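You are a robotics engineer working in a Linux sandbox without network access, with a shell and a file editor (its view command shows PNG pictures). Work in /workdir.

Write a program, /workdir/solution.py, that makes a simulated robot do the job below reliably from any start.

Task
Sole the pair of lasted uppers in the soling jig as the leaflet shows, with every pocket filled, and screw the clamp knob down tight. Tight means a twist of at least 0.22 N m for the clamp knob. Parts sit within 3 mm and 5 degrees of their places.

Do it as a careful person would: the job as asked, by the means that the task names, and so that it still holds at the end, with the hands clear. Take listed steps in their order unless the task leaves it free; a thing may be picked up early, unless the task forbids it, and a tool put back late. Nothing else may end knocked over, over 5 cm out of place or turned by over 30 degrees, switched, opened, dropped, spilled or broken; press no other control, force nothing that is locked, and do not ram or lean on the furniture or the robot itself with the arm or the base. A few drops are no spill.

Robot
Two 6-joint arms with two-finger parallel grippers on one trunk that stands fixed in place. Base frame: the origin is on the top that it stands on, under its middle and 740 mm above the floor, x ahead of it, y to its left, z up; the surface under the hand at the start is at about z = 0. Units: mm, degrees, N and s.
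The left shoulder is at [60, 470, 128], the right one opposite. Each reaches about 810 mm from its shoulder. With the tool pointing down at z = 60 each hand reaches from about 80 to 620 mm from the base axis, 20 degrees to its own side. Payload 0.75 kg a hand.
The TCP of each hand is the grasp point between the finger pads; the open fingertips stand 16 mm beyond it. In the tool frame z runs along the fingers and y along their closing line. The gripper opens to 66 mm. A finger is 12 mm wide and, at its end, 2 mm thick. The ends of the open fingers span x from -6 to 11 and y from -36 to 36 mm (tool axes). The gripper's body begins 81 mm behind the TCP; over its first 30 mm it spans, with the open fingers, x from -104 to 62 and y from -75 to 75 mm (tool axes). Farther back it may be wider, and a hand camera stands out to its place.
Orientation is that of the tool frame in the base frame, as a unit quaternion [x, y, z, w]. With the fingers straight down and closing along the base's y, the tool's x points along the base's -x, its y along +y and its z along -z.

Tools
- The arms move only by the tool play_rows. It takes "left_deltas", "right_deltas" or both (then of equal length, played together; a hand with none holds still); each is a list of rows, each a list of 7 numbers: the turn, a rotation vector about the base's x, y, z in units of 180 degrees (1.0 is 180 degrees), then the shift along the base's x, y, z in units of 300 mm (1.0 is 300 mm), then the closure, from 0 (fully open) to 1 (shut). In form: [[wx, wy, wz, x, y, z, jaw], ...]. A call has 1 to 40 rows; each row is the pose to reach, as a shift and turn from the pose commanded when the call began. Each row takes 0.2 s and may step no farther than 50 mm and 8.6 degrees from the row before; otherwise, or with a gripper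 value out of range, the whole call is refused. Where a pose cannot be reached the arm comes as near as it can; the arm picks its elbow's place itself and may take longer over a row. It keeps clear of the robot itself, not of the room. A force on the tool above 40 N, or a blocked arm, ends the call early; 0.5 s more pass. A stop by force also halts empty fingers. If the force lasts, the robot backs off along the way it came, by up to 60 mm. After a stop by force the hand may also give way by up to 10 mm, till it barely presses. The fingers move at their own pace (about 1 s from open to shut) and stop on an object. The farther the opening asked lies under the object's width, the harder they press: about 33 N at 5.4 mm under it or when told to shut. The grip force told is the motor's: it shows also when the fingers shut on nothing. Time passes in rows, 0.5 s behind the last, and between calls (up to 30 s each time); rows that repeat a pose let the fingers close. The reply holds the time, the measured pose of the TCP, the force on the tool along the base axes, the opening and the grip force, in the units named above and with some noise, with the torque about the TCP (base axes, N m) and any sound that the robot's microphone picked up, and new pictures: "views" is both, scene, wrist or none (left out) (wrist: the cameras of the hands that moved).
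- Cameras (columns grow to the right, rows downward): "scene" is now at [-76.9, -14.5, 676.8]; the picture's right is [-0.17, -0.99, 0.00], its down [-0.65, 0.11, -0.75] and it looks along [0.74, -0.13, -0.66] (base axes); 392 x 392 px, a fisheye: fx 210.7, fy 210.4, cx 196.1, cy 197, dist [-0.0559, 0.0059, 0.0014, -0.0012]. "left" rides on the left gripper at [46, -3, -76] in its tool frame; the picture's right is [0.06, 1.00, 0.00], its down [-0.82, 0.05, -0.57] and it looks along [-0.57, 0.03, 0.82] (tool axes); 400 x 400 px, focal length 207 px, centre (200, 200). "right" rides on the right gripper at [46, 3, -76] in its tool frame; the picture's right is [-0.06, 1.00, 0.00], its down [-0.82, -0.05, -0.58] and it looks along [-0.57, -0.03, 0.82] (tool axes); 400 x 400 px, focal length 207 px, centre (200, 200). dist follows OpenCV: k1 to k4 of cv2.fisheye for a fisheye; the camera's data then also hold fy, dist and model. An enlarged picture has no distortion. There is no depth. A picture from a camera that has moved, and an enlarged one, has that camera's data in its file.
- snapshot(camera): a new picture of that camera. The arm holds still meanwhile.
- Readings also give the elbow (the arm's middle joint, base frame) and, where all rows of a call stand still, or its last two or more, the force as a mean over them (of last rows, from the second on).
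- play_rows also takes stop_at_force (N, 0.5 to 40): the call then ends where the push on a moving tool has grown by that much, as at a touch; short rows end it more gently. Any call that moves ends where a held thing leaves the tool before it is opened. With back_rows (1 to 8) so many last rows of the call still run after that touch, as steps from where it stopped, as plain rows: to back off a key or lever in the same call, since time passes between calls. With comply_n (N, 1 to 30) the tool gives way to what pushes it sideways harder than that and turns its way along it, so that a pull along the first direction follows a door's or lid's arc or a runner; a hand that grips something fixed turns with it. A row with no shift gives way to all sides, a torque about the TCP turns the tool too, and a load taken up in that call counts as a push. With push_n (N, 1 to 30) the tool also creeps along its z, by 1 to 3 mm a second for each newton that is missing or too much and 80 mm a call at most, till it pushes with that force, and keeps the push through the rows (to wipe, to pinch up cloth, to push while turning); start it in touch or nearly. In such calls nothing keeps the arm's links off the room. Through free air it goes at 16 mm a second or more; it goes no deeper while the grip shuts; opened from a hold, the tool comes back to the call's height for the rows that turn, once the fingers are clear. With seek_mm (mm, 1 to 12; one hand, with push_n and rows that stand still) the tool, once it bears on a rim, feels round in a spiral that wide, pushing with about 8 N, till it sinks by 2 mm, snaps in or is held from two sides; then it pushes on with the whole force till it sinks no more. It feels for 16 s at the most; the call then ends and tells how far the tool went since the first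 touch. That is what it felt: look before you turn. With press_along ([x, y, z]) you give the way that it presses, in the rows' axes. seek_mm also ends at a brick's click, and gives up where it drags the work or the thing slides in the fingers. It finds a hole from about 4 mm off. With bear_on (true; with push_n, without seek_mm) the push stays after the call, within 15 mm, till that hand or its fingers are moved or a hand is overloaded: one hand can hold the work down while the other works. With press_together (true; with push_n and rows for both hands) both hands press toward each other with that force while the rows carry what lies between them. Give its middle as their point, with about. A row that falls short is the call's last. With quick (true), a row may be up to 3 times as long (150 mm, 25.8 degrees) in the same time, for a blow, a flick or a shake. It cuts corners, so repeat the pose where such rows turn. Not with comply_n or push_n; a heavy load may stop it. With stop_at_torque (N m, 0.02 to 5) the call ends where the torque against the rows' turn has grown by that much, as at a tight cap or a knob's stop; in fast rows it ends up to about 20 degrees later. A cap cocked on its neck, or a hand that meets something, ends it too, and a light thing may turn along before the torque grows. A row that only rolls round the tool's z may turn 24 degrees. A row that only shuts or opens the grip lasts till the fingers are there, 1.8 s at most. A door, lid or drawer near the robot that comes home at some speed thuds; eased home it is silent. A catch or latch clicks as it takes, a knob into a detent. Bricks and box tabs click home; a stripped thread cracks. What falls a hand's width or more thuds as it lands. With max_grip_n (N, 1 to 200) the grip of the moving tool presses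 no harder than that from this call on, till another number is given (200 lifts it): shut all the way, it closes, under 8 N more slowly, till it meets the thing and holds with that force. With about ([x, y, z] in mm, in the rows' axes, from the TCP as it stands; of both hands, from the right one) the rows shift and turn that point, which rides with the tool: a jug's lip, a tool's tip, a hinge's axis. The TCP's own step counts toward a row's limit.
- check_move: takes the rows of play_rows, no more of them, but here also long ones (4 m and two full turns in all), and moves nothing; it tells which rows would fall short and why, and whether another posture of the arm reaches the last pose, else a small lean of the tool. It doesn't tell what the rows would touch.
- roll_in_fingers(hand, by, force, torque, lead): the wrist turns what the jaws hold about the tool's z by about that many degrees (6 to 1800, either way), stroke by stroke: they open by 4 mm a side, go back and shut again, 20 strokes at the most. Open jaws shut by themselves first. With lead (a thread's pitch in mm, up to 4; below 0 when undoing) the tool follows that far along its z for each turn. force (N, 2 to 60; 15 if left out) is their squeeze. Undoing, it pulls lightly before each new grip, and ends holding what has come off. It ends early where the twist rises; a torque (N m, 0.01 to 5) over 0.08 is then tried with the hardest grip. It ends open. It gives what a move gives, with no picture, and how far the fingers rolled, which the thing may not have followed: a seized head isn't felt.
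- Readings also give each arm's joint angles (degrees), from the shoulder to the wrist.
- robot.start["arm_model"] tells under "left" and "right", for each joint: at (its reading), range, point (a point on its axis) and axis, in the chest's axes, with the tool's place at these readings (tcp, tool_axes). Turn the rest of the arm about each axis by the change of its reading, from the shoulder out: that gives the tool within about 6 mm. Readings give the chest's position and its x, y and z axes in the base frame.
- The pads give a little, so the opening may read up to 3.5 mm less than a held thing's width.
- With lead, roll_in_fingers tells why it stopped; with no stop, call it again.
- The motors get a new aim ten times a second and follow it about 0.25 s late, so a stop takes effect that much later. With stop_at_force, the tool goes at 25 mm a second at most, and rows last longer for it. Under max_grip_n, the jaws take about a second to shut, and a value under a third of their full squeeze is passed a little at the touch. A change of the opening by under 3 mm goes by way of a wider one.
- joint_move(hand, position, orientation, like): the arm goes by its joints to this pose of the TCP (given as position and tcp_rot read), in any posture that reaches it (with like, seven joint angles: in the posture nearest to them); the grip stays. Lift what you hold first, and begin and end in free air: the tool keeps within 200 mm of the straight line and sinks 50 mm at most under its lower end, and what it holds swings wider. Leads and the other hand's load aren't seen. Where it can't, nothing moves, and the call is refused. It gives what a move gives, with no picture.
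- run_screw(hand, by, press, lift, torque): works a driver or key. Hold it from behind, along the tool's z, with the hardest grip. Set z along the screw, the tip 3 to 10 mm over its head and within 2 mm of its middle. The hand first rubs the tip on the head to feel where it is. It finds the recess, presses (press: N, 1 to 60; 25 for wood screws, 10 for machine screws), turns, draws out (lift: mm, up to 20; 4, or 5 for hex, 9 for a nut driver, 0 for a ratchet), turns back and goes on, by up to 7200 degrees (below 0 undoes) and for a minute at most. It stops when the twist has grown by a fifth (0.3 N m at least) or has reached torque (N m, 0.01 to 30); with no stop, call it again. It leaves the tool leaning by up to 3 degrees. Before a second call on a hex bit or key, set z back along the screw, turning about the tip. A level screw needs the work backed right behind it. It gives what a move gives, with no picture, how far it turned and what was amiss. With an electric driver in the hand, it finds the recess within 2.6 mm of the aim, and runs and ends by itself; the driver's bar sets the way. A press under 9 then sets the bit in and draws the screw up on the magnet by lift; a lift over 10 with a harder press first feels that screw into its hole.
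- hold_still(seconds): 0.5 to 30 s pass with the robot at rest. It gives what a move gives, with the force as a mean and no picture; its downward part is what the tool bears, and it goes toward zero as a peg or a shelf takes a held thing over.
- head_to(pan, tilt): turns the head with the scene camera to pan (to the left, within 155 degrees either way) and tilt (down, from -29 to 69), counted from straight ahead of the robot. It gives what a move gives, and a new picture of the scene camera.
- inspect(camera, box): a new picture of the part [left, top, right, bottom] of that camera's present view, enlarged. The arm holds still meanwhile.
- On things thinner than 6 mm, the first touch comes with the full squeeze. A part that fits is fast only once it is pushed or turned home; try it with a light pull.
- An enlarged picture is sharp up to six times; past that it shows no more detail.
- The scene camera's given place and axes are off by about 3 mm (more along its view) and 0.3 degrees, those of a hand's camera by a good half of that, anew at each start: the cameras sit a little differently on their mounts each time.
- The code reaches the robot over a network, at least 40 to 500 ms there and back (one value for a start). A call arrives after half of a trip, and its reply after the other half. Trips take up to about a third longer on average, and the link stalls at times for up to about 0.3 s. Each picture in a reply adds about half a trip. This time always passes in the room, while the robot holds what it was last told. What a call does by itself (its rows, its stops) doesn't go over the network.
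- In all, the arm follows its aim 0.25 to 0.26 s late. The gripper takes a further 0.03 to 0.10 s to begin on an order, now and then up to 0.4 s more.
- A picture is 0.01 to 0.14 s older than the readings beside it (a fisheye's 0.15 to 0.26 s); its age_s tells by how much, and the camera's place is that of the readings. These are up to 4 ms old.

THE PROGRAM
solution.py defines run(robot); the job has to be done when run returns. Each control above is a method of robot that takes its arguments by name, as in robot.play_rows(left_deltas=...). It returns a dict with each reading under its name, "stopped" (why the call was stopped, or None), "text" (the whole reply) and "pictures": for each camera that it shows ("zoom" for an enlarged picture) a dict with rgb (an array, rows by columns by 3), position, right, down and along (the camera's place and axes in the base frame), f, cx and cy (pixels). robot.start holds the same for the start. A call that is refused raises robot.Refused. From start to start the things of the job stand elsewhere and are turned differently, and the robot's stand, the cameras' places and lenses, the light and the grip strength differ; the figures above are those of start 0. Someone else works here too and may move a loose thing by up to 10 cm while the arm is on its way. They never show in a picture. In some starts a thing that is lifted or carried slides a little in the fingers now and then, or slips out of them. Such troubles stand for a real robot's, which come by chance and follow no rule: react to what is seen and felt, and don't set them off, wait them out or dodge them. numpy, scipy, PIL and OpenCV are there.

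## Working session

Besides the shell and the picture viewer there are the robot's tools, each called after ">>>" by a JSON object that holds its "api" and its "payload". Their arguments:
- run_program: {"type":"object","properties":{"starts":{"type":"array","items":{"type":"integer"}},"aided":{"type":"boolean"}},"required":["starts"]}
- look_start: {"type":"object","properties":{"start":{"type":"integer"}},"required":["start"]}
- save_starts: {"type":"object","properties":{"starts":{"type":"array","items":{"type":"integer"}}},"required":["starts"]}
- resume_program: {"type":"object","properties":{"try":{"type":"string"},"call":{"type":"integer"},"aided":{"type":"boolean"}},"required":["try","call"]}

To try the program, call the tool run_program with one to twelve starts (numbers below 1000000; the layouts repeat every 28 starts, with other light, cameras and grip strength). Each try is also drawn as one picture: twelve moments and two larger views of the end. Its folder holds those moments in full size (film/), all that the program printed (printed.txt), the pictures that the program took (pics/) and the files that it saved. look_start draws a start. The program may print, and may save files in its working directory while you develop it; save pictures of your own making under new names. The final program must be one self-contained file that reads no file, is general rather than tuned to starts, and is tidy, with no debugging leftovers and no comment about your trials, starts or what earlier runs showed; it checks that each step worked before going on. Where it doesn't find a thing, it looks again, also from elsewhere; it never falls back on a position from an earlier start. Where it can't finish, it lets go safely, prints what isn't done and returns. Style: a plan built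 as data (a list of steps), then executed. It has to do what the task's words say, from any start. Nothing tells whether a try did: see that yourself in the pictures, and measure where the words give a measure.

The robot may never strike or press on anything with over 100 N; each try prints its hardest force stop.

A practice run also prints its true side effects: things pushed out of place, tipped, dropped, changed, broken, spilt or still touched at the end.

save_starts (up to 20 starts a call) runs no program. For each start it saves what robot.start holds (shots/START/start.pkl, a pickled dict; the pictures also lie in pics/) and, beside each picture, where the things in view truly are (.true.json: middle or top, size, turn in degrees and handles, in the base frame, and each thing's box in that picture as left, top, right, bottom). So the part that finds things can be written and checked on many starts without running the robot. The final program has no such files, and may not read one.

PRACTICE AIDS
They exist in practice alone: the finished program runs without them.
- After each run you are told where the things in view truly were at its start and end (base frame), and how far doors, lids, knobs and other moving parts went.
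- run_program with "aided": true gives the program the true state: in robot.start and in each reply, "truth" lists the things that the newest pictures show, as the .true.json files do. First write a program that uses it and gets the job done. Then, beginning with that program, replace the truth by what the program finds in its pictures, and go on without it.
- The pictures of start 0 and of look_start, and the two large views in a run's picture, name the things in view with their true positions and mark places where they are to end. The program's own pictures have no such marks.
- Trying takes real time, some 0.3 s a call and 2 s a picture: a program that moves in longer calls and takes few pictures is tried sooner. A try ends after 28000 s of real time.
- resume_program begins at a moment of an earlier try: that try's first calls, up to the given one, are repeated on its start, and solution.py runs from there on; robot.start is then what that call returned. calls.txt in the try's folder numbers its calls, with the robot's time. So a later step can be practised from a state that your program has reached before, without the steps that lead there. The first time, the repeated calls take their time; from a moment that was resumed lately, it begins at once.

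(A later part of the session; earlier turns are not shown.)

```bash
cd /workdir; cat src/c_arm.py src/d_shapes.py
```

```text
# ---------------------------------------------------------------- the arms

SIDES = {'left': 1, 'right': -1}
DOWN = turn('y', 180)
FULL_GAP = 66.0
CAMERA_MOUNT = {'left': twist([46.78, -2.82, -75.81, -28.09, -26.41, 83.66]),
                'right': twist([46.60, 2.91, -76.05, -26.84, -28.53, 90.24])}


def closure_for(gap):
    return float(np.clip(1 - gap / FULL_GAP, 0, 1))


class Trouble(Exception):
    """A step did not go as it should."""


class Arm:
    """One arm: its kinematics, the estimate of its errors, and moves that make up for joint friction."""

    UPPER_ARM, BEND, FOREARM, HAND = 305.85, 11.23, 300.0, 199.8
    SAG = np.array([0.0, 0.175, 0.13, 0.6, 0.4, 0.0])
    FRICTION = np.array([0.11, 1.12, 0.25, 0.14, 0.15, 0.17])
    ERROR_SPREAD = [1.5, 1.0, 1.0, 4.0, 4.0, 4.0, 9.0, 5.0, 5.0, 0.5, 0.5, 0.3, 0.06, 0.06, 0.4, 0.4]
    MOUNT_SPREAD = [1.2, 1.2, 3.0, 0.2, 0.2, 0.2]
    DRIFT_SPREAD = [0.4, 0.4, 0.4, 0.08, 0.08, 0.08]

    def __init__(self, robot, side, belief):
        self.robot, self.side, self.belief = robot, side, belief
        model = robot.start['arm_model'][side]
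        self.shoulder = np.array(model['point'][1]) + np.round(robot.start['chest position'])
        self.sense = np.array([-1, 1, 1, -1, 1, -1.0]) if model['axis'][0][2] < 0 else np.ones(6)
        self.limits = np.array(model['range'])[[0, 1, 3, 4, 5, 6]]
        self.groups = [side + ' errors', side + ' drift', side + ' mount']
        for group, spread in zip(self.groups, (self.ERROR_SPREAD, self.DRIFT_SPREAD, self.MOUNT_SPREAD)):
            belief.reset(group, spread)
        self.heading, self.bias = np.zeros(6), np.zeros(6)
        self.closure, self.synced = 0.0, False
        self.read(robot.start)
        self.aim = self.last_look = self.joints
        self.told_mount = inv(self.forward(self.joints)) @ View(robot.start['pictures'][side]).given

    # kinematics

    def frames(self, joints):
        """The elbow, the wrist and the tool, without errors."""
        q = joints * self.sense
        waist = pose(self.shoulder) @ turn('z', q[0])
        elbow = waist @ turn('y', q[1] + self.BEND) @ shift(z=self.UPPER_ARM)
        wrist = elbow @ turn('y', q[2] - self.BEND) @ shift(z=self.FOREARM) @ turn('z', q[3])
        return elbow, wrist, wrist @ turn('y', q[4]) @ turn('z', q[5]) @ shift(z=self.HAND)

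    def forward(self, joints):
        return self.frames(joints)[2]

    def inverse(self, T):
        wrist = T[:3, 3] - T[:3, 2] * self.HAND - self.shoulder
        far, a, b = norm(wrist), self.UPPER_ARM, self.FOREARM
        if not 60 < far < a + b - 0.5:
            return None
        waist = np.degrees(np.arctan2(wrist[1], wrist[0]))
        slope = np.degrees(np.arctan2(norm(wrist[:2]), wrist[2]))
        upper = slope - np.degrees(np.arccos((a * a + far * far - b * b) / (2 * a * far)))
        fore = slope + np.degrees(np.arccos((b * b + far * far - a * a) / (2 * b * far)))
        M = (turn('z', waist) @ turn('y', fore)).T[:3, :3] @ T[:3, :3]
        hand = np.degrees([np.arctan2(M[1, 2], M[0, 2]), np.arccos(np.clip(M[2, 2], -1, 1)), np.arctan2(M[2, 1], -M[2, 0])])
        return np.r_[waist, upper - self.BEND, fore - upper + self.BEND, hand] * self.sense

    def gravity(self, joints):
        """Roughly the torque (N m) that the arm's weight puts on each joint."""
        elbow, wrist, tool = self.frames(joints)
        e, w = elbow[:3, 3], wrist[:3, 3]
        hand = w + 80 * tool[:3, 2]
        levers = [0.52 * (e - self.shoulder) + 0.7 * ((e + w) / 2 - self.shoulder) + 0.9 * (hand - self.shoulder),
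                  0.35 * (w - e) + 0.9 * (hand - e), 0.9 * (hand - w), 0.9 * (hand - w)]
        axes = [elbow[:3, 1], elbow[:3, 1], wrist[:3, 2], wrist[:3, 1]]
        torques = [9.81e-3 * (lever[0] * axis[1] - lever[1] * axis[0]) for lever, axis in zip(levers, axes)]
        return np.r_[0, torques, 0] * self.sense

    def _errors(self, joints, values):
        errors = values[self.groups[0]]
        offsets = errors[:6] + np.r_[0, errors[12:], 0] * self.gravity(joints)
        return offsets, pose(self.shoulder) @ twist(errors[6:12]) @ pose(-self.shoulder), twist(values[self.groups[1]])

    def pose(self, values=None, joints=None):
        """Where the tool truly is, as far as known."""
        joints = self.joints if joints is None else joints
        offsets, base, drift = self._errors(joints, values or self.belief)
        return base @ self.forward(joints + offsets) @ drift

    def mount(self, values=None):
        return CAMERA_MOUNT[self.side] @ twist((values or self.belief)[self.groups[2]])

    def solve(self, T):
        """The joint readings that truly put the tool at T, or None."""
        _, base, drift = self._errors(self.joints, self.belief)
        joints = self.inverse(inv(base) @ T @ inv(drift))
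        return None if joints is None else joints - self._errors(joints, self.belief)[0]

    def slack(self, joints):
        """How many degrees these joints keep from their limits and from a straight elbow or wrist."""
        if joints is None:
            return -99.0
        inside = np.minimum(joints - self.limits[:, 0], self.limits[:, 1] - joints).min()
        return min(inside - 4, joints[2] - self.BEND - 10, joints[4] - 10, 100 - abs(joints[3]))

    # readings

    def read(self, reply):
        side = self.side
        joints = np.array(reply[side + '_joint angles'])[[0, 1, 3, 4, 5, 6]]
        told = pose(reply[side + '_position'], Rotation.from_quat(reply[side + '_tcp_rot']).as_matrix())
        weights = 1 / np.array([0.12, 0.12, 0.12, 0.1, 0.1, 0.1])
        miss = [untwist(inv(told) @ self.forward(joints + step)) * weights for step in np.vstack([np.zeros(6), np.eye(6) * 0.1])]
        J = (np.array(miss[1:]) - miss[0]).T / 0.1
        self.joints = joints - np.linalg.solve(J.T @ J + np.eye(6) / 0.05 ** 2, J.T @ miss[0])
        self.gap, self.grip = reply[side + '_finger_gap'], reply[side + '_finger_force']
        self.force = np.array(reply.get(side + '_mean force', reply[side + '_wrist_force']))
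        self.twist = -np.dot(reply[side + '_torque'], told[:3, 2])
        self.reply = reply

    # moves

    def _aims(self, path):
        """What to command so that the joints follow this path in spite of sag and friction."""
        before, aims = self.joints, []
        for joints in path:
            moving = np.abs(joints - before) > 0.12
            self.heading = np.where(moving, np.sign(joints - before), self.heading)
            before = np.where(moving, joints, before)
            aims.append(joints - self._lag(joints))
        return aims

    def _lag(self, joints):
        return self.SAG * self.gravity(joints) - self.FRICTION * self.heading + self.bias

    def _steps(self, before, aim):
        """Joint aims from before (left out) to aim, close enough together for rows."""
        step = untwist(inv(self.forward(before)) @ self.forward(aim))
        if norm(step[:3]) < 48 and norm(step[3:]) < 8.3 and np.abs(aim - before).max() < 30:
            return [aim]
        return self._steps(before, (before + aim) / 2) + self._steps((before + aim) / 2, aim)

    def _rows(self, aims, closure):
        start, spin, rows = self.forward(self.aim), np.zeros(3), []
        for T in map(self.forward, aims):
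            short = untwist(T @ inv(start))[3:]
            spin = min(short, short - 360 * unit(short), key=lambda turned: norm(turned - spin))
            rows.append([*(spin / 180), *((T - start)[:3, 3] / 300), closure])
        return {self.side + '_deltas': np.array(rows).tolist()}

    def barred(self, T, gap):
        """Whether the robot keeps the tool from coming down to T, or a little beyond, as too near to its own body."""
        for post, far in ((self.shoulder[:2], 235), (np.zeros(2), 150)):
            if norm(post - T[:2, 3]) < far:
                descent = [self.solve(shift(*(3 * unit(post - T[:2, 3])), z) @ T) for z in (90, 45, 15, -3)]
                if any(joints is None for joints in descent):
                    return True
                path = [*np.linspace(self.joints, descent[0], 7)[1:], *descent[1:]]
                answer = self.robot.check_move(**self._rows([joints - self._lag(joints) for joints in path], closure_for(gap)))
                return bool(re.search(r'fall short: row [\d, ]*[6-9]', answer['text']))
        return False

    def send(self, aims, **options):
        """Play joint aims as rows."""
        aims = [step for before, aim in zip([self.aim] + aims, aims) for step in self._steps(before, aim)]
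        for first in range(0, len(aims), 40):
            chunk = aims[first:first + 40]
            self.read(self.robot.play_rows(**self._rows(chunk, self.closure), **options))
            self.aim = chunk[-1]
            behind = norm((self.forward(self.joints) - self.forward(self.aim))[:3, 3])
            if self.reply['stopped'] or behind > 45 or 'out of reach' in self.reply['text']:
                self.aim, self.synced = self.joints, False
                raise Trouble('the move ended early: ' + str(self.reply['stopped'] or 'the arm fell short'))

    def follow(self, path, learn=True, **options):
        """Go through these joint readings."""
        self.send(self._aims(path), **options)
        if learn:
            self.bias += np.clip(0.5 * (self.joints - self.aim - self._lag(self.joints)), -0.3, 0.3)

    def jump(self, joints):
        """Go by the joints, in free air; this also makes the commanded pose known."""
        aim = self._aims([joints])[0]
        T = self.forward(aim)
        like = np.insert(aim, 2, 0.0).tolist()
        self.read(self.robot.joint_move(hand=self.side, position=T[:3, 3].tolist(), like=like,
                                        orientation=Rotation.from_matrix(T[:3, :3]).as_quat().tolist()))
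        self.aim, self.synced = aim, True

    def line(self, goal, step=25.0, start=None):
        """The joints along the straight way to a true pose."""
        start = self.pose() if start is None else start
        way, spin = goal[:3, 3] - start[:3, 3], untwist(goal @ inv(start))[3:]
        count = int(max(norm(way) / step, norm(spin) / 6)) + 1
        shares = np.arange(1, count + 1) / count
        path = [self.solve(pose(start[:3, 3] + s * way, (twist([0, 0, 0, *(s * spin)]) @ start)[:3, :3])) for s in shares]
        if min(map(self.slack, path)) < -4:
            raise Trouble('the pose is out of reach')
        return path

    def go(self, goal, step=25.0, **options):
        self.follow(self.line(goal, step), **options)

    def come_down(self, goal, across, upright=1.6):
        """Sink slowly to a true pose. Friction spoils short moves back, so a miss is made good from above."""
        for tries_left in (3, 2, 1, 0):
            self.go(goal, 4.0)
            miss = self.pose()[:3, 3] - goal[:3, 3]
            astray = norm(miss[:2]) > across or miss[2] < -upright
            if not tries_left or not astray and miss[2] < upright:
                break
            if astray:
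                self.go(shift(z=9) @ goal, 5.0, learn=False)

    def wiggle_in(self, above, inside, home, radius, push, pace=0.8):
        """Sink from above to home while the waist and the wrist sway the tool in small circles, widest till inside.

        Then press down by so many mm of command, and ease off again.
        """
        lead, sinking, rest = self.line(above, 3.0), self.line(inside, pace / radius, above), self.line(home, 1.5, inside)
        path = np.array(lead + sinking + rest + rest[-1:])
        here = self.forward(sinking[0])[:2, 3]
        J = np.array([self.forward(sinking[0] + step)[:2, 3] - here for step in 0.1 * np.eye(6)]).T / 0.1
        free_joints = np.diag([1, 0, 0, 0.3, 1, 0])
        sway = free_joints @ J.T @ inv(J @ free_joints @ J.T)
        for k in range(len(sinking) + len(rest) - 1):
            size, phase = min(1.0, (k + 1) / 4) if k < len(sinking) else 0.5, k * 2 * np.pi / 6
            path[len(lead) + k] += size * (radius * sway @ [np.cos(phase), np.sin(phase)] + np.eye(6)[5] * 0.7 * np.sin(0.7 * phase))
        aims = self._aims(path)
        inward = 0.26 * unit(self.shoulder[:2] - home[:2, 3])
        down = self.solve(shift(*inward, -1) @ home) - rest[-1]
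        self.send([*aims, *(aims[-1] + down * push * share for share in (0.5, 1, 1, 1, 0.5, 0) if push)])

    def roll(self, degrees, pace, **options):
        """Turn the last joint alone, clockwise as seen along the tool."""
        count = int(abs(degrees) / pace + 0.99)
        self.send([self.aim + np.eye(6)[5] * self.sense * degrees * (k + 1) / count for k in range(count)], **options)

    def set_gap(self, gap):
        self.closure = closure_for(gap)
        self.send([self.aim])

    # pictures

    def view(self):
        """A picture of the hand's camera."""
        view = View(self.robot.snapshot(camera=self.side)['pictures'][self.side])
        joints = self.inverse(view.given @ inv(self.told_mount))
        if joints is not None and np.abs(wrap(joints - self.joints)).max() < 1:
            self.joints = self.joints + wrap(joints - self.joints)
        self.belief.fade(self.groups[1], np.exp(-norm(self.joints - self.last_look) / 40), self.DRIFT_SPREAD)
        self.last_look = self.joints
        return view

    def camera(self, values=None):
        return self.pose(values) @ self.mount(values)


# ---------------------------------------------------------------- the hand, the jig and the parts

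def look_of(*rgb):
    """The colour weighting that is blind to every shade of this colour, and rises toward grey."""
    colour = unit(np.array(rgb, float))
    look = 1 - colour.sum() * colour
    return tuple(look / np.abs(look).max())


def tint_of(*rgb):
    """The colour weighting that is blind to every grey, and rises away from this colour."""
    look = np.mean(rgb) - np.array(rgb, float)
    return tuple(look / np.abs(look).max())


DARK, BRIGHT = (1 / 3, 1 / 3, 1 / 3), (-1 / 3, -1 / 3, -1 / 3)
BLUE, TEAL, GREEN, MAGENTA = (50, 95, 190), (50, 185, 145), (50, 145, 70), (165, 82, 115)
YELLOW, ORANGE, RED, PINK = (215, 180, 45), (230, 125, 40), (185, 52, 42), (215, 135, 130)

FINGERTIP = np.array([[8.4, 0.0, 17.7], [-1.3, 0.0, 16.3]])
FINGER_EDGE = np.array([[14.04, 14.82, -12], [8.41, 0.48, 17.67], [-1.23, -0.07, 16.27], [-21.52, 5.53, -40]])
FINGER_BLADE = np.vstack([FINGERTIP, FINGERTIP + [0, 2, 0], [[-26, 6, -52], [-26, 26, -52], [18, 4, -37], [18, 24, -37]]])
FINGER_ROOT = np.array([[x, y, z] for x, z in ((18, -37), (27, -43), (29, -54), (18, -80), (-26, -52), (-22, -80))
                        for y in (4.5, 27)])
FINGERS = {side: Shape(2.0).line((FINGER_EDGE * [1, side, 1])[::side], DARK, closed=False)
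           .solid(np.maximum(FINGER_BLADE, [-99, 2.9, -99]) * [1, side, 1]).solid(FINGER_ROOT * [1, side, 1]) for side in (-1, 1)}
FINGER_SKIN = np.vstack([skin(FINGER_BLADE, 2.5), skin(FINGER_ROOT, 6)])
BODY_SKIN = np.vstack([skin(prism(outline, low, high), 7) for outline, low, high in (
    (rectangle(46, 152), -105, -71), (rectangle(42, 24, 43), -100, -63),
    (rectangle(84, 46, -63), -140, -90), (circle(38, 8), -235, -105))])


def hand_points(gap):
    """Points on the hand, in the tool frame."""
    finger = FINGER_SKIN + [0, gap / 2, 0]
    return np.vstack([finger, finger * [1, -1, 1], BODY_SKIN])


Grip = namedtuple('Grip', 'x y yaw width tips cost')
ROUGH = 3.4  # a grip that costs this much or more only serves to move a part about the table
Colour = namedtuple('Colour', 'hue saturation brightness relief', defaults=[0])


class Kind:
    """One sort of thing, in its own frame with z = 0 at its underside.

    shapes, sunk: what the cameras see of it, free and in its place.  blocks: (outline, height), the room that it takes.
    grips: where the fingertips may close on it.  turns: the turns about z that leave it the same.
    colour and patch: the tint, relative to the table's, and the (outline, height) that it is found by.
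    """

    def __init__(self, name, shapes, blocks, grips=(), turns=(0,), colour=None, patch=None):
        self.name, self.shapes, self.blocks, self.grips, self.turns = name, shapes, blocks, grips, turns
        self.colour, self.patch, self.sunk = colour, patch or blocks[0], shapes
        self.middle = np.r_[(self.patch[0].min(0) + self.patch[0].max(0)) / 2, 0]
        self.height = max(height for _, height in blocks)
        self.length = np.ptp(blocks[0][0], axis=0).max()
        self.round = turns == ANY_TURN
        if grips:
            self.skin, self.feet = skin(prism(blocks[0][0], 0, 3), 7), skin(prism(grown(blocks[0][0], -3), 0, 0.1), 4)


ANY_TURN, HALF_TURN = tuple(range(0, 360, 15)), (0, 180)

PLATE_TOP = 12.0
STUD_X, STUD_RADIUS, STUD_TOP = -41.4, 3.8, 151.7
HEEL_ARC = np.array([[-59.6, 86.0], [-66.8, 83.5], [-75.2, 78.0], [-80.9, 69.5], [-82.0, 62.2],
                     [-80.8, 54.8], [-76.1, 47.2], [-67.9, 41.4], [-59.8, 38.2]])
TOE_ARC = np.array([[58.6, 26.8], [68.4, 29.1], [77.0, 33.8], [83.0, 40.3], [86.2, 47.8], [86.7, 55.4],
                    [85.9, 62.2], [82.3, 69.7], [75.5, 77.0], [69.1, 81.3], [61.2, 85.4]])
LETTERS = {'left': [[10.9, 69.5], [-10.7, 69.4], [-11.1, 53.2], [-7.3, 53.4], [-7.3, 65.1], [10.9, 65.1]],
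           'right': [[9.2, -54.2], [-9.0, -54.1], [-9.3, -57.9], [-2.1, -57.9], [-2.7, -62.8], [-9.0, -66.8], [-10.5, -72.5],
                     [-2.0, -66.5], [1.0, -69.5], [4.6, -70.3], [7.8, -68.7], [9.6, -64.5]]}
LEFT_SOLE = np.array([
    [-77.0, -6.7], [-73.0, -11.8], [-66.3, -16.5], [-54.7, -19.9], [-43.0, -22.2], [-30.2, -23.6], [-16.4, -25.1],
    [-2.4, -26.6], [11.6, -28.0], [25.6, -29.2], [38.9, -30.0], [48.6, -30.1], [58.8, -29.0], [66.8, -26.0],
    [72.9, -21.9], [76.7, -17.0], [78.5, -11.6], [78.7, -5.1], [77.1, 1.5], [73.0, 7.4], [65.2, 13.6], [54.2, 19.2],
    [42.6, 23.4], [30.7, 26.8], [20.5, 28.1], [11.2, 27.8], [-1.9, 26.5], [-15.8, 25.0], [-29.6, 23.5], [-42.0, 22.0],
    [-53.2, 19.7], [-64.9, 16.7], [-72.7, 11.8], [-76.7, 6.9], [-78.3, 2.2], [-78.3, -1.9]])
SOLE_WIDTHS = ((-25, 48.5), (-12, 50.9), (0, 53.3), (12, 55.7))
OUTSOLE_FLOOR, MIDSOLE_BED, POCKET_DEPTH = 3.0, 17.0, 10.0
ROUND_POCKETS, LIGHT_POCKET, SHANK_POCKET = ((-53.1, -0.1), (40.15, 7.95), (40.15, -13.95)), (-27.45, -0.1), (5.0, -0.1)
NECK, NECK_TOP, CAP_SEAT = (-43.7, -1.05), 81.7, 75.0
UPPER_LINES = ([[-16.7, 17.3, 44.4], [-13.4, 13.2, 49.2], [-9.0, 7.8, 54.7], [-7.2, -0.2, 57.0],
                [-8.4, -8.4, 55.2], [-11.8, -13.3, 51.1], [-15.4, -17.9, 46.8]],
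               [[-1.1, -18.4, 41.7], [2.4, -13.7, 45.6], [5.0, -8.3, 48.9], [5.9, -0.3, 50.4],
                [4.7, 7.4, 48.6], [0.3, 15.8, 43.0], [-4.1, 18.1, 39.6]],
               [[50.1, -25.1, 11.6], [61.6, -21.5, 13.8], [68.8, -15.8, 14.7], [71.1, -8.6, 14.6],
                [69.6, -0.7, 14.0], [63.2, 5.8, 14.5], [52.6, 13.0, 13.1]])
BAR_SEAT, THREAD_START = 125.0, 145.0


def jig_kind():
    arcs, plate, stud = Shape(), Shape(-1.0), Shape()
    outline = rectangle(207.7, 248.1)
    blocks = [(outline, PLATE_TOP), (circle(STUD_RADIUS + 1, 12, STUD_X), STUD_TOP + 2)]
    for middle in (HEEL_ARC, TOE_ARC, mirrored(HEEL_ARC), mirrored(TOE_ARC)):
        along = unit(np.gradient(middle, axis=0))
        out = np.c_[along[:, 1], -along[:, 0]]
        blocks.append((np.vstack([middle + 4.2 * out, (middle - 4.2 * out)[::-1]]), PLATE_TOP + 6))
        for k in range(len(middle) - 1):
            m, n = middle[k:k + 2], out[k:k + 2]
            arcs.piece(np.vstack([prism(m + 4.16 * n, PLATE_TOP, PLATE_TOP + 5.86), prism(m - 4.16 * n, PLATE_TOP, PLATE_TOP + 4.16),
                                  at_height(m - 2.46 * n, PLATE_TOP + 5.86)]), look_of(*BLUE), group='arcs')
    plate.line(at_height(outline, PLATE_TOP), DARK, True, 0.5).solid(prism(outline, -5, PLATE_TOP))
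    for x, y in rectangle(188, 228):
        plate.piece(prism(circle(4.83, 6, x, y), PLATE_TOP, PLATE_TOP + 1.5), DARK)
    for letter in LETTERS.values():
        plate.line(at_height(letter, PLATE_TOP), DARK)
    rod = prism(circle(STUD_RADIUS, 16, STUD_X), PLATE_TOP, STUD_TOP)
    return Kind('jig', [arcs, plate, stud.piece(rod, DARK, True).solid(rod)], blocks)


def leaflet_kind(lean=0.53):
    """The leaflet leans back from its lower edge, whose middle is its origin."""
    corners = np.array([[262 * lean, 210, 264], [0, 210, 2], [0, -210, 2], [262 * lean, -210, 264]])
    sheet = Shape().line(corners, BRIGHT, closed=False).solid(np.vstack([corners, corners + [20, 0, 0]]))
    steps = [(rectangle(196 - z * lean, 424, 97 + z * lean / 2), z + 10) for z in range(0, 260, 10)]
    return Kind('leaflet', [sheet], steps)


def sided(side, points):
    return np.array(points, float) if side == 'left' else mirrored(points)


def sole_grips(extra, tips, rim, floor):
    """Across the whole sole or, where there is no room beside it, on its rim."""
    across = [Grip(x, 0, yaw, width + extra, tips, abs(x) / 25) for x, width in SOLE_WIDTHS for yaw in HALF_TURN]
    edge = (dict(SOLE_WIDTHS)[0] + extra - rim) / 2
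    return across + [Grip(0, sign * edge, yaw + 5.5 * sign, rim, floor + 0.8, 9) for sign in (-1, 1) for yaw in HALF_TURN]


def sole_edge(side, margin, z):
    return at_height(sided(side, grown(LEFT_SOLE, margin)), z)


def outsole_kind(side):
    outline, inner = (sole_edge(side, margin, 0)[:, :2] for margin in (1.4, -1.58))
    letter = np.array(LETTERS[side])
    letter = 0.47 * (letter - (letter.min(0) + letter.max(0)) / 2) - [2.3, 0.4]
    shape = Shape(0.5).piece(np.vstack([sole_edge(side, 2.0, 3.0), sole_edge(side, 1.38, 8.6)]), look_of(*MAGENTA), weight=0.6)
    shape.piece(np.vstack([sole_edge(side, 1.38, 3.0), sole_edge(side, 1.3, 8.9)]), tint_of(*MAGENTA), weight=0.6)
    shape.line(at_height(inner, 7.0), DARK, weight=0.3).line(at_height(letter, 3.95), BRIGHT, weight=2).solid(prism(outline, -1.5, 7))
    return Kind(side + ' outsole', [shape], [(outline, OUTSOLE_FLOOR), (band(outline, inner), 9)], sole_grips(2.8, 2.5, 2.9, OUTSOLE_FLOOR),
                colour=Colour(28, 0.22, (-1.6, 0.2)), patch=(outline, 6))


def midsole_kind(side):
    outline, inner = (sole_edge(side, margin, 0)[:, :2] for margin in (0.9, -2.66))
    shape = Shape(-0.3)
    for pocket in [circle(9.5, 20, *centre) for centre in ROUND_POCKETS] + [rectangle(18.9, 26.8, *LIGHT_POCKET),
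                                                                            rectangle(35.0, 15.3, *SHANK_POCKET)]:
        shape.line(at_height(sided(side, pocket), 17.3), DARK)
    shape.line(at_height(inner, 21.2), DARK, weight=0.3).line(sole_edge(side, -0.5, 23.9), BRIGHT, weight=0.4)
    shape.solid(prism(outline, -1, MIDSOLE_BED - 1.2))
    return Kind(side + ' midsole', [shape], [(outline, MIDSOLE_BED), (band(outline, inner), 23)], sole_grips(2.6, 13, 3.5, MIDSOLE_BED),
                colour=Colour(None, 0.3, (-0.9, 2.0), 0.04), patch=(outline, 18))


def upper_kind(side):
    centre = np.multiply(NECK, [1, SIDES[side]])
    base, neck = sided(side, grown(LEFT_SOLE, -4)), oval(38.8, 18.6, 2.71) + centre
    peg = np.vstack([prism(neck, 50, NECK_TOP - 1.5), at_height(grown(neck, -1.5), NECK_TOP)])
    ring, angle = oval(49.9, 25.3, 2.28, -1.0, 16) + centre, np.arange(16) * np.pi / 8
    rise = 55.2 + 1.8 * np.cos(angle) + 5.4 * np.cos(2 * angle) - 0.4 * np.cos(3 * angle)
    collar = np.vstack([np.c_[grown(ring, 3.1 * c), rise + 3.1 * s] for c, s in circle(1.0, 12)[[-2, -1, 0, 1, 2, 3]]])
    *strap, toe = (sided(side, line) for line in UPPER_LINES)
    bulk = np.vstack([prism(base, 1, 10), toe, collar, *strap, [[-73, 0, 30], [-62, 14, 30], [-62, -14, 30]]])
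    top = Shape(1).piece(peg, look_of(*TEAL), group='neck').piece(np.c_[grown(ring, -2.3), rise], tint_of(*TEAL), group='neck', weight=0.3).solid(peg)
    body = Shape(1).piece(collar, tint_of(*PINK), weight=0.5).line(toe, DARK, closed=False).solid(bulk - [0, 0, 4])
    body.piece(prism(base, 1, 8), DARK, True, 'body', 0.5).piece(bulk, DARK, group='body', weight=0)
    for edge in strap:
        body.line(edge, BRIGHT, closed=False)
    blocks = [(base, 24), (oval(120, 48, 3, -16), 42), (oval(84, 38, 3, -34), 58), (grown(ring, 3), 64), (neck, NECK_TOP)]
    return Kind('lasted ' + side + ' upper', [top, body], blocks, [Grip(*centre, yaw, 18.5, 67, 0) for yaw in HALF_TURN],
                colour=Colour(-173, 0.5, (-1.6, 0.4)), patch=(grown(neck, 3), 75))


def block_kind(name, outline, height, bevel, rgb, colour, turns, tips, hole=0.0):
    """A part that is one bevelled prism, held across its middle."""
    body = bevelled(outline, height, bevel)
    shape = Shape(0.3).piece(body, look_of(*rgb) if rgb else DARK).solid(body)
    if rgb:
        shape.piece(body, tint_of(*rgb), weight=0.5)
    if hole:
        shape.line(at_height(circle(hole), height - 0.5), DARK, weight=3 if turns == ANY_TURN else 1)
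    length, width = np.ptp(outline, axis=0)
    grips = [Grip(0, 0, 0, width, tips, 1.5 * (width > length + 1))]
    if length > FULL_GAP:
        grips += [Grip(x, 0, 0, width, tips, ROUGH + abs(x) / 25) for x in (-50, -25, 25, 50)]
    elif turns == HALF_TURN:
        grips.append(Grip(0, 0, 90, length, tips, 0 if length < 40 else ROUGH))
    if height == POCKET_DEPTH:
        grips += [grip._replace(tips=height, cost=ROUGH + 3) for grip in grips]
    kind = Kind(name, [shape], [(outline, height)], grips, turns, colour)
    if height == POCKET_DEPTH:
        kind.sunk = [Shape().line(at_height(grown(outline, -bevel / 4), height - bevel / 2), look_of(*rgb))]
    return kind


JIG, LEAFLET = jig_kind(), leaflet_kind()
OUTSOLE, MIDSOLE, UPPER = ({side: make(side) for side in SIDES} for make in (outsole_kind, midsole_kind, upper_kind))
SHANK = block_kind('arch shank', rectangle(33.7, 13.85), 10, 0.45, BLUE, Colour(124, 0.45, (-2, 0.3)), HALF_TURN, 5)
LIGHT = block_kind('heel light', rectangle(17.7, 25.6), 10, 0.7, GREEN, Colour(-143, 0.35, (-2, 0.3)), HALF_TURN, 5)
PAD = block_kind('cushion pad', circle(8.83), 10, 1.0, ORANGE, Colour(-57, 0.45, (-1.5, 0.4)), ANY_TURN, 5)
CAP = block_kind('press cap', oval(48.6, 28.3, 2.67), 18, 1.0, RED, Colour(-5, 0.5, (-2, 0.2)), HALF_TURN, 5)
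BAR = block_kind('press bar', rectangle(155.5, 27.6), 12, 0.3, YELLOW, Colour(-84, 0.55, (-1.2, 0.6)), HALF_TURN, 2.5, 4.7)
KNOB = block_kind('clamp knob', circle(17.75), 18, 1.0, None, Colour(None, 0.4, (-4, -0.55)), ANY_TURN, 5, 4.3)
```

```bash
cd /workdir; cat src/e_scene.py src/f_plan.py
```

```text
# ---------------------------------------------------------------- where things are

class Thing:
    """Something in the scene. It rides on its parent (an arm or another thing), or lies on the table."""

    def __init__(self, belief, name, kind):
        self.belief, self.name, self.kind = belief, name, kind
        self.parent, self.known, self.done, self.unsure, self.width = None, False, False, False, 0.0

    def put(self, T, spread, parent=None, pivot=np.eye(4)):
        """Take it to be at T in its parent's frame, give or take the spread about the pivot."""
        self.parent, self.known, self.before, self.after = parent, True, T @ pivot, inv(pivot)
        self.belief.reset(self.name, spread)

    def local(self, values=None):
        return self.before @ twist((values or self.belief)[self.name]) @ self.after

    def pose(self, values=None):
        return self.local(values) if self.parent is None else self.parent.pose(values) @ self.local(values)

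    def middle(self):
        return carry(self.pose(), self.kind.middle)

    def shapes(self):
        return self.kind.sunk if self.done else self.kind.shapes

    def lineage(self):
        return [self] + (self.parent.lineage() if isinstance(self.parent, Thing) else [])

    def loosen(self, spread):
        self.belief.loosen(self.name, spread)


def lying(across, yaw):
    """The spread of something that lies flat."""
    return [across, across, 0.1, 0.05, 0.05, yaw]


def free(along, about):
    return [along] * 3 + [about] * 3


class Ground:
    """The height of everything on the table, and the same widened by several margins."""

    CORNER, SIZE = np.array([-200, -850]), np.array([1100, 1700])
    MARGINS = (0, 1, 2, 3, 4, 6, 8, 11, 15)

    def __init__(self, blocks):
        level = np.zeros(self.SIZE, np.uint8)
        for outline, height in sorted(blocks, key=lambda block: block[1]):
            corners = np.round((outline - self.CORNER)[:, ::-1] * 8).astype(np.int32)
            cv2.fillPoly(level, [corners], int(np.clip(height, 0, 255)), shift=3)
        levels = [level]
        for step in np.diff(self.MARGINS):
            shape = cv2.MORPH_RECT if len(levels) == 2 else cv2.MORPH_ELLIPSE
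            levels.append(cv2.dilate(levels[-1], cv2.getStructuringElement(shape, (2 * step + 1,) * 2)))
        self.levels = np.dstack(levels)

    def under(self, points):
        i, j = np.clip(np.round(points[:, :2] - self.CORNER).astype(int), 0, self.SIZE - 1).T
        return self.levels[i, j]

    def room(self, points):
        """The widest margin that all these points keep; -1 if one of them strikes something."""
        clear = np.all(self.under(points) <= np.minimum(points[:, 2:], 254), 0).sum()
        return self.MARGINS[clear - 1] if clear else -1

    def resting(self, kind, T):
        """How a kind comes to lie if it is let down over the flat pose T."""
        heights = self.under(carry(T, kind.feet))[:, 0].astype(float)
        if not heights.any():
            return T
        plane = np.c_[kind.feet[:, :2], np.ones(len(heights))]
        ahead, aside, height = linprog([0, 0, 1], -plane, -heights, bounds=[(-0.5, 0.5), (-0.5, 0.5), (0, None)]).x
        return T @ twist([0, 0, height, *np.degrees(np.arctan([aside, -ahead])), 0])

    def landing(self, kind, eye, x, y, yaw):
        """The lowest resting pose of a kind whose patch shows, from the eye, as if it lay on the table at x, y."""
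        for lift in (*range(0, 40, 4), *range(40, 160, 12)):
            xy = eye[:2] + ([x, y] - eye[:2]) * (1 - lift / (eye[2] - kind.patch[1]))
            T = self.resting(kind, flat(*xy, 0, yaw) @ shift(*-kind.middle))
            if carry(T, kind.middle)[2] <= lift + 2:
                break
        return T


class Overhead:
    """Pictures from one place, laid on the table's plane, in tints relative to the table's own."""

    STEP, CORNER, SIZE = 2.0, np.array([-60, -680]), (440, 680)

    def __init__(self, views, cameras, screens):
        self.eye = cameras[0][:3, 3]
        points = at_height(self.CORNER + self.STEP * np.indices(self.SIZE).reshape(2, -1).T, 0)
        rgb, inside = np.zeros((*self.SIZE, 3), np.float32), np.zeros(self.SIZE)
        for view, camera in zip(views, cameras):
            seen = carry(inv(camera), points)
            pixels = view.pixels(seen).reshape(*self.SIZE, 2)
            depth = np.minimum(pixels, view.size - 1 - pixels).min(2) * (seen[:, 2] > 20).reshape(self.SIZE)
            better = depth > inside
            rgb[better], inside[better] = view.colours(pixels)[better], depth[better]
        valid = (inside > 0).astype(np.uint8)
        for points in screens:
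            cv2.fillConvexPoly(valid, cv2.convexHull(self.cells(points)[:, ::-1].astype(np.int32)), 0)
        table = np.median(rgb[valid > 0], 0)
        tint = np.log((np.where(valid[..., None], rgb, table) + 8) / (table + 8))
        red, blue = tint[..., 0] - tint[..., 1], tint[..., 2] - tint[..., 1]
        self.hue, self.saturation = np.degrees(np.arctan2(blue, red)), np.hypot(red, blue)
        level = tint.mean(2)
        around = cv2.medianBlur(np.clip(128 + 100 * level, 0, 255).astype(np.uint8), 61) / 100 - 1.28
        self.brightness = level - np.clip(around, -0.3, 0.3)
        slope = np.hypot(*np.gradient(cv2.GaussianBlur(level, (0, 0), 0.8)))
        self.relief = cv2.erode(cv2.dilate(slope, np.ones((7, 7))), np.ones((13, 13)))

    def cells(self, points):
        """Where points in the room show in the grid."""
        below = self.eye[:2] + (points[:, :2] - self.eye[:2]) * self.eye[2] / np.maximum(self.eye[2] - points[:, 2:], 20)
        return (below - self.CORNER) / self.STEP

    def places(self, kind, count):
        """The likeliest (x, y, yaw) for the patch of a kind's colour."""
        colour, (outline, height) = kind.colour, kind.patch
        mask = (self.brightness > colour.brightness[0]) & (self.brightness < colour.brightness[1]) & (self.relief >= colour.relief)
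        if colour.hue is None:
            mask &= self.saturation < colour.saturation
        else:
            mask &= (self.saturation > colour.saturation) & (np.abs(wrap(self.hue - colour.hue)) < 20)
        nearer = 1 - height / self.eye[2]
        outline = (outline - kind.middle[:2]) / nearer / self.STEP
        half = int(norm(outline).max()) + 9
        yaws = [0] if kind.round else range(0, 180, 12)
        answers = []
        for yaw in yaws:
            inner = np.zeros((2 * half + 1,) * 2, np.float32)
            cv2.fillPoly(inner, [np.round(outline @ turn('z', -yaw)[:2, :2] + half)[:, ::-1].astype(np.int32)], 1)
            ring = cv2.dilate(inner, np.ones((15, 15))) - cv2.dilate(inner, np.ones((7, 7)))
            answers.append(cv2.filter2D(mask.astype(np.float32), -1, inner / inner.sum() - ring / ring.sum()))
        best, which = np.max(answers, 0), np.argmax(answers, 0)
        found = []
        while len(found) < count and best.max() > 0.12:
            i, j = np.unravel_index(best.argmax(), best.shape)
            xy = self.eye[:2] + (self.CORNER + self.STEP * np.array([i, j]) - self.eye[:2]) * nearer
            if abs(xy[1]) < np.interp(xy[0], [0, 60, 150, 220], [380, 380, 540, 640]) and norm(xy) > 55:
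                found.append((*xy, yaws[which[i, j]]))
            cv2.circle(best, (int(j), int(i)), int(0.8 * (half - 9)) + 5, 0, -1)
        return found


def fisheye_pixels(picture, points):
    lens = np.array([[picture['f'], 0, picture['cx']], [0, picture['fy'], picture['cy']], [0, 0, 1.0]])
    seen = carry(inv(View(picture).given), points)[None]
    return cv2.fisheye.projectPoints(seen, np.zeros(3), np.zeros(3), lens, np.array(picture['dist'], float))[0][0]


def in_sight(view, camera, thing):
    seen = carry(inv(camera) @ thing.pose(), thing.kind.shapes[0].points)
    pixels = view.pixels(seen)
    return np.any((seen[:, 2] > 20) & np.all((pixels > -30) & (pixels < view.size + 30), 1))


class Scene:
    """The jig, the leaflet and the parts, as the cameras find them."""

    WALL = 330.0

    def __init__(self, robot, belief, kinds):
        self.robot, self.belief = robot, belief
        self.jig, self.leaflet = Thing(belief, 'jig', JIG), Thing(belief, 'leaflet', LEAFLET)
        self.parts = [Thing(belief, f'{kind.name} {number}', kind) for number, kind in enumerate(kinds)]
        self.tilts = cycle((60, 57, 63))
        belief.reset('head', [3, 3, 4, 0.3, 0.3, 0.3])

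    def things(self):
        return [thing for thing in [self.jig, self.leaflet] + self.parts if thing.known]

    def loose(self, kind=None):
        return [part for part in self.parts if not part.done and kind in (None, part.kind)]

    def missing(self):
        return [part for part in self.loose() if not part.known]

    def ground(self, without=None):
        blocks = [(circle(52), 20), (circle(36), 255), (rectangle(400, 1700, self.jig.pose()[0, 3] + self.WALL + 200), 255)]
        for y in (-470, 470):
            blocks += [(circle(106, 16, 60, y)[1::2], 6), (circle(70, 16, 60, y), 170)]
        for thing in self.things():
            if thing is not without:
                T = thing.pose()
                blocks += [(carry(T, at_height(outline, 0))[:, :2], T[2, 3] + height + 0.3) for outline, height in thing.kind.blocks]
        return Ground(blocks)

    # from the head

    def tiles(self):
        """Enlarged pictures of the whole table."""
        picture = self.robot.head_to(pan=0, tilt=next(self.tilts))['pictures']['scene']
        views = []
        for x in (170, 520):
            for y in (-370, 0, 370):
                corners = fisheye_pixels(picture, at_height(rectangle(370, 390, x, y), 0))
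                middle, half = (corners.min(0) + corners.max(0)) / 2, np.ptp(corners, axis=0).max() / 2
                box = [int(v) for v in (*(middle - half), *(middle + half))]
                views.append(View(self.robot.inspect(camera='scene', box=box)['pictures']['zoom']))
        return views

    @staticmethod
    def head_camera(view, values):
        return view.given @ twist(values['head'])

    def match(self, kind, views, camera_of, start, spread, search=0, reaches=(6, 3, 2)):
        """Lay a kind on the edges near a flat pose: the pose found, and the fit."""
        backs = [inv(camera_of(view, self.belief)) for view in views]

        def layout_of(x):
            T = start @ flat(x[0], x[1], 0, x[2])
            return [(view, shape, back @ T, True) for view, back in zip(views, backs) for shape in kind.shapes]

        x, information = np.zeros(3), prior(spread)
        if search:
            x, _ = coarse_fit(layout_of, x, information + prior(1e3, 1e3, 0.1), search)
        fit = Fit(layout_of, x, information, reaches)
        return start @ flat(fit.x[0], fit.x[1], 0, fit.x[2]), fit

    def settle_in(self, thing, T, views, camera_of, groups):
        """Enter a thing that was found at T into the belief."""
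        thing.put(T, lying(20, 10))
        self.belief.accept(self.belief.fit(groups + [thing.name], lambda values: [
            (view, shape, inv(camera_of(view, values)) @ thing.pose(values), True)
            for view in views for shape in thing.kind.shapes], (2,)))
        thing.loosen(lying(0.6, 0.2 if thing is self.jig else 1.5))

    def find_fixtures(self, views):
        def best(thing, views, starts, spread, search):
            found = [self.match(thing.kind, views, self.head_camera, start, spread, search, (10, 5, 3, 2)) for start in starts]
            T, fit = max(found, key=lambda pair: np.dot(pair[1].scores, pair[1].counts))
            if fit.merit < 0.45:
                raise Trouble(f'the {thing.name} was not found')
            self.settle_in(thing, T, views, self.head_camera, [])

        best(self.jig, views[4:5], [flat(370, 0, 0, yaw) for yaw in range(-12, 13, 4)], [80, 80, 8], 120)
        behind = [self.jig.pose() @ shift(x, y) for x in (130, 142, 160) for y in range(-120, 121, 15)]
        best(self.leaflet, views[3:], behind, [30, 60, 4], 0)

    def screens(self):
        """Points round each of the things whose colours could be taken for a part's."""
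        tall = [self.leaflet] + [part for part in self.loose() if part.known and part.kind.height > 50]
        arcs = [carry(self.jig.pose(), prism(outline, PLATE_TOP, top)) for outline, top in JIG.blocks[2:]]
        return arcs + [carry(thing.pose(), np.vstack([shape.points for shape in thing.kind.shapes])) for thing in tall]

    def find_parts(self, views, camera_of, groups):
        """Look for the missing parts, the tall ones first."""
        cameras = [camera_of(view, self.belief) for view in views]
        for tall in (True, False):
            batch = [part for part in self.missing() if (part.kind.height > 50) == tall]
            overhead, ground, sightings = Overhead(views, cameras, self.screens()), self.ground(), []
            for kind in dict.fromkeys(part.kind for part in batch):
                for place in overhead.places(kind, sum(part.kind.colour == kind.colour for part in self.parts) + 2):
                    sightings.append((*self.sighting(kind, place, ground, views, cameras, camera_of), kind))
            for score, T, view, kind in sorted(sightings, key=lambda sighting: -sighting[0]):
                wanted = [part for part in batch if part.kind is kind and not part.known]
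                eye, top = cameras[0][:3, 3], kind.middle + [0, 0, kind.patch[1]]
                rivals = [carry(part.pose(), part.kind.middle + [0, 0, part.kind.patch[1]]) for part in self.parts
                          if part.known and (not part.done or part.kind.colour == kind.colour)]
                if score > 0.5 and wanted and all(norm(np.cross(unit(carry(T, top) - eye), rival - eye)) > 9 for rival in rivals):
                    self.settle_in(wanted[0], T, [view], camera_of, groups)

    def sighting(self, kind, place, ground, views, cameras, camera_of):
        """How well a kind fits round a patch of its colour, its pose there, and the view that shows it."""
        x, y, yaw = place
        centred = [np.abs(view.pixels(carry(inv(camera), [[x, y, kind.patch[1]]]))[0] - view.size / 2).max()
                   for view, camera in zip(views, cameras)]
        view, eye = views[np.argmin(centred)], cameras[0][:3, 3]
        extra = range(0, 360, 24) if kind.height > 50 else {1: HALF_TURN, 2: (0, 45, 90, 135)}.get(len(kind.turns), (0,))
        found = [self.match(kind, [view], camera_of, ground.landing(kind, eye, x, y, yaw + e), [8, 8, 12], 10) for e in extra]
        T, _ = max(found, key=lambda pair: pair[1].merit)
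        found += [self.match(kind, [view], camera_of, T @ offset, [8, 8, 12])
                  for offset in (shift(), shift(x=-4), shift(x=4), shift(y=-3), shift(y=3))]
        T, fit = max(found, key=lambda pair: pair[1].merit)
        return fit.merit, T, view

    # from a hand

    def look(self, arm, view, focus, search=0, guesses=({},), reaches=(8, 4, 2), near=130):
        """Fit the things in focus, their neighbours and the fingers to a picture of the hand's camera.

        The fit has a score and a count of edge samples for each thing.
        """
        camera = arm.camera()
        others = [thing for thing in self.things() if thing not in focus and in_sight(view, camera, thing)]
        centre = arm.pose()[:2, 3]
        tracked = focus + [thing for thing in others if thing is self.jig or
                           thing is not self.leaflet and norm(thing.pose()[:2, 3] - centre) < near]
        covers = [thing for thing in others if thing not in tracked]
        fingers = [(FINGERS[side], shift(y=side * arm.gap / 2)) for side in (-1, 1)]

        def layout_from(values):
            back, hand = inv(arm.camera(values)), inv(arm.mount(values))
            return ([(view, shape, T, thing in tracked) for thing in tracked + covers
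                     for T in [back @ thing.pose(values)] for shape in thing.shapes()]
                    + [(view, shape, hand @ T, False) for shape, T in fingers])

        names = list(dict.fromkeys(member.name for thing in tracked for member in thing.lineage()))
        fit = self.belief.fit(arm.groups + names, layout_from, reaches, search, guesses)
        owners = np.array([number for number, thing in enumerate(tracked) for _ in thing.shapes()])
        counts, hits = (np.bincount(owners, weights) for weights in (fit.counts, np.multiply(fit.counts, fit.scores)))
        fit.count, fit.score = dict(zip(tracked, counts)), dict(zip(tracked, hits / np.maximum(counts, 1)))
        return fit


# ---------------------------------------------------------------- choosing grips and ways

Grasp = namedtuple('Grasp', 'tool width cost')
Choice = namedtuple('Choice', 'cost arm grasp turn tool place_turn', defaults=[None] * 5)
Rake = namedtuple('Rake', 'cost arm tool gap way')
NO_CHOICE = Choice(np.inf)
LEANS, CANTS = (0, -6, 6, -12, 12, -20, 20, -28, 28, -36, 36), (0, -8, 8, -15, 15, -22, 22)


@cache
def grasps(kind):
    """The tool poses, in a kind's own frame, that it can be held with: leaning about the closing line, or canted across it."""
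    result = []
    for grip, lean, cant in product(kind.grips, LEANS, CANTS[:1] if kind.round else CANTS):
        drop = grip.width * np.tan(np.radians(abs(cant)))
        lower_tip = min(grip.tips, kind.height - 2.2 - drop)
        if lower_tip >= 2.0:
            R = turn('z', grip.yaw) @ DOWN @ turn('x', cant) @ turn('y', lean)
            tips = carry(R, FINGERTIP)
            tool = shift(grip.x, grip.y, lower_tip + drop / 2) @ shift(*-tips.mean(0)[:2], -tips[:, 2].min()) @ R
            result.append(Grasp(tool, grip.width, grip.cost + (lean / 15) ** 2 + (ROUGH + (cant / 10) ** 2 if cant else 0)))
    return result


def station_cost(arm, ground, points, T, rise):
    """How awkward it is for the tool to come down to T from that much higher."""
    slack = arm.slack(arm.solve(T))
    if slack < 0:
        return np.inf
    room = ground.room(carry(T, points))
    if room < 0:
        return np.inf
    slack = min(slack, arm.slack(arm.solve(shift(z=rise) @ T)))
    return 12 / (1 + room) + 20 / (4 + slack) if slack >= 0 else np.inf


def by_cost(choices):
    return sorted((choice for choice in choices if choice.cost < np.inf), key=lambda choice: choice.cost)


def stations(holds, ground, kind, T, rise=30):
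    """The ways in which these holds (arm, grasp) fit a part at T."""
    found = []
    for arm, grasp in holds:
        points = hand_points(grasp.width + 5)
        for angle in kind.turns:
            tool = T @ turn('z', angle) @ grasp.tool
            found.append(Choice(grasp.cost + station_cost(arm, ground, points, tool, rise), arm, grasp, angle, tool))
    return by_cost(found)


def pairings(picks, places):
    """The ways to pick a part up with a hold that also serves to put it down."""
    best = {(place.arm, id(place.grasp)): place for place in reversed(places)}
    pairs = ((pick, best.get((pick.arm, id(pick.grasp)), NO_CHOICE)) for pick in picks)
    return by_cost(pick._replace(cost=pick.cost + place.cost - pick.grasp.cost, place_turn=place.turn) for pick, place in pairs)


def permitted(choices):
    return (choice for choice in choices if not choice.arm.barred(choice.tool, choice.grasp.width + 12))


def holds_in(choices):
    return list({(choice.arm, id(choice.grasp)): (choice.arm, choice.grasp) for choice in choices}.values())


def free_spots(ground, kind, near):
    """Some poses near a point at which a part can lie on the table with room all round."""
    grid = sorted(((x, y) for x in range(185, 440, 30) for y in range(-420, 421, 30)
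                   if np.hypot(x - 60, abs(y) - 470) > 240), key=lambda p: norm(np.subtract(p, near)))
    yaws = [0] if kind.round else range(0, 360 // len(kind.turns), 45)
    margin = skin(prism(grown(kind.blocks[0][0], 6), 1, 3), 6)
    spots = (flat(x, y, 0, yaw) for x, y in grid for yaw in yaws)
    return list(islice((spot for spot in spots if ground.room(carry(spot, margin)) >= 11), 12 * len(yaws)))


def relay(holds, ground, part, places):
    """The best way to move a part to a free spot from which it can be put in its place: (cost, choice, spot)."""
    kind, best = part.kind, (np.inf, None, None)
    picks = list(islice(permitted(stations(holds, ground, kind, part.pose())), 4))
    if picks and places:
        for spot in free_spots(ground, kind, (200, (picks[0].arm.shoulder[1] + places[0].arm.shoulder[1]) * 0.3)):
            first = pairings(picks, stations(holds_in(picks), ground, kind, spot))
            second = pairings(stations(holds_in(places)[:4], ground, kind, spot), places)
            if first and second and first[0].cost + second[0].cost < best[0]:
                best = first[0].cost + second[0].cost, first[0], spot
    return best


def rakes(arms, ground, part):
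    """The ways to set the fingertips down behind a low part, and to draw it over the table to where a grip fits."""
    kind, found = part.kind, []
    body, gap = carry(part.pose(), kind.skin), 0.3 * kind.grips[0].width
    points = hand_points(gap)
    for bearing in range(0, 360, 12) if kind.height < 30 else ():
        way, aside = turn('z', bearing)[:3, :2].T
        moves = [shift(*far * way) for far in (0, 25, 50, 75, 100)]
        if min(ground.room(carry(move, body + [0, 0, 1])) for move in moves[1:]) < 3:
            continue
        for askew, lean, yaw in product((0, -24, 24, -48, 48, -72, 72), (20, 35, 45, 53), (0, 180, -25, 25, 155, 205)):
            R = turn('z', bearing + askew) @ turn('y', lean) @ turn('z', yaw) @ DOWN
            tool = shift(*part.middle() + [0, 0, max(2.0, kind.height - 7)] - min(carry(R, points), key=lambda point: point[2])) @ R
            fingers = carry(tool, points)
            gaps = fingers[fingers[:, 2] < kind.height, None] - body
            tool = shift(*-way * (2 + (gaps @ way)[np.abs(gaps @ aside) < 4].max())) @ tool
            for arm in arms:
                if station_cost(arm, ground, points, tool, 30) < np.inf:
                    cost = max(station_cost(arm, ground, points, move @ tool, 30) for move in moves)
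                    found.append(Rake(cost + (lean + abs(askew) + abs(wrap(yaw, 180))) / 20, arm, tool, gap, 100 * way))
    holds = list(product(arms, grasps(kind)))
    return (rake for rake in by_cost(found)
            if not rake.arm.barred(rake.tool, gap) and stations(holds, ground, kind, shift(*0.7 * rake.way) @ part.pose()))


def raised(arm, T, height, pull=0.0):
    """The joints for the tool at least this high above T, drawn toward the shoulder as far as it takes."""
    toward = np.r_[unit(arm.shoulder[:2] - T[:2, 3]), 0]
    for extra in range(0, 200, 10):
        joints = arm.solve(shift(*(toward * (pull + extra))) @ shift(z=max(0.0, height - T[2, 3])) @ T)
        if arm.slack(joints) >= -2:
            return joints
    return None


def between(arm, a, b):
    """Evenly spaced joints from a (left out) to b."""
    tools = [arm.forward(a + (b - a) * share) for share in np.linspace(0, 1, 7)]
    steps = np.array([untwist(inv(one) @ other) for one, other in zip(tools, tools[1:])])
    count = int(6 * max(norm(steps[:, :3]).max() / 38, norm(steps[:, 3:]).max() / 7)) + 1
    return [a + (b - a) * (k + 1) / count for k in range(count)]


def route(arm, ground, points, goal):
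    """The lowest way to these joints on which the points (tool frame) keep clear of everything."""
    start, end = arm.pose(), arm.pose(joints=goal)
    ends = [carry(T, points[::40]) for T in (start, end)]
    best, lowest = (-np.inf, None), min(start[2, 3], end[2, 3])
    ways = [(height, pull) for height in (0, 90, 120, 150, 180, 215, 250, 300) for pull in (0, 70, 150) if not 0 < height < lowest]
    for height, pull in sorted(ways, key=lambda way: way[0] + way[1]):
        corners = [arm.joints, raised(arm, start, height, pull), raised(arm, end, height, pull), goal]
        if any(corner is None for corner in corners):
            continue
        path = [joints for a, b in zip(corners, corners[1:]) if norm(a - b) > 0.3 for joints in between(arm, a, b) + [b]] or [goal]
        spare = 0.0
        for a, b in zip([arm.joints] + path, path):
            for share in (0.33, 0.67, 1.0):
                T = arm.pose(joints=a + (b - a) * share)
                away = min(norm(carry(T, points[::40]) - there).max() for there in ends)
                need = np.clip((away - 12) / 4, 0, 15)
                if need:
                    spare = min(spare, ground.room(carry(shift(z=-need) @ T, points)) - min(need, 11))
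            if spare <= best[0]:
                break
        if spare > -1:
            return path
        best = max(best, (spare, path), key=lambda entry: entry[0])
    if best[0] < -7:
        raise Trouble('there is no clear way')
    return best[1]
```

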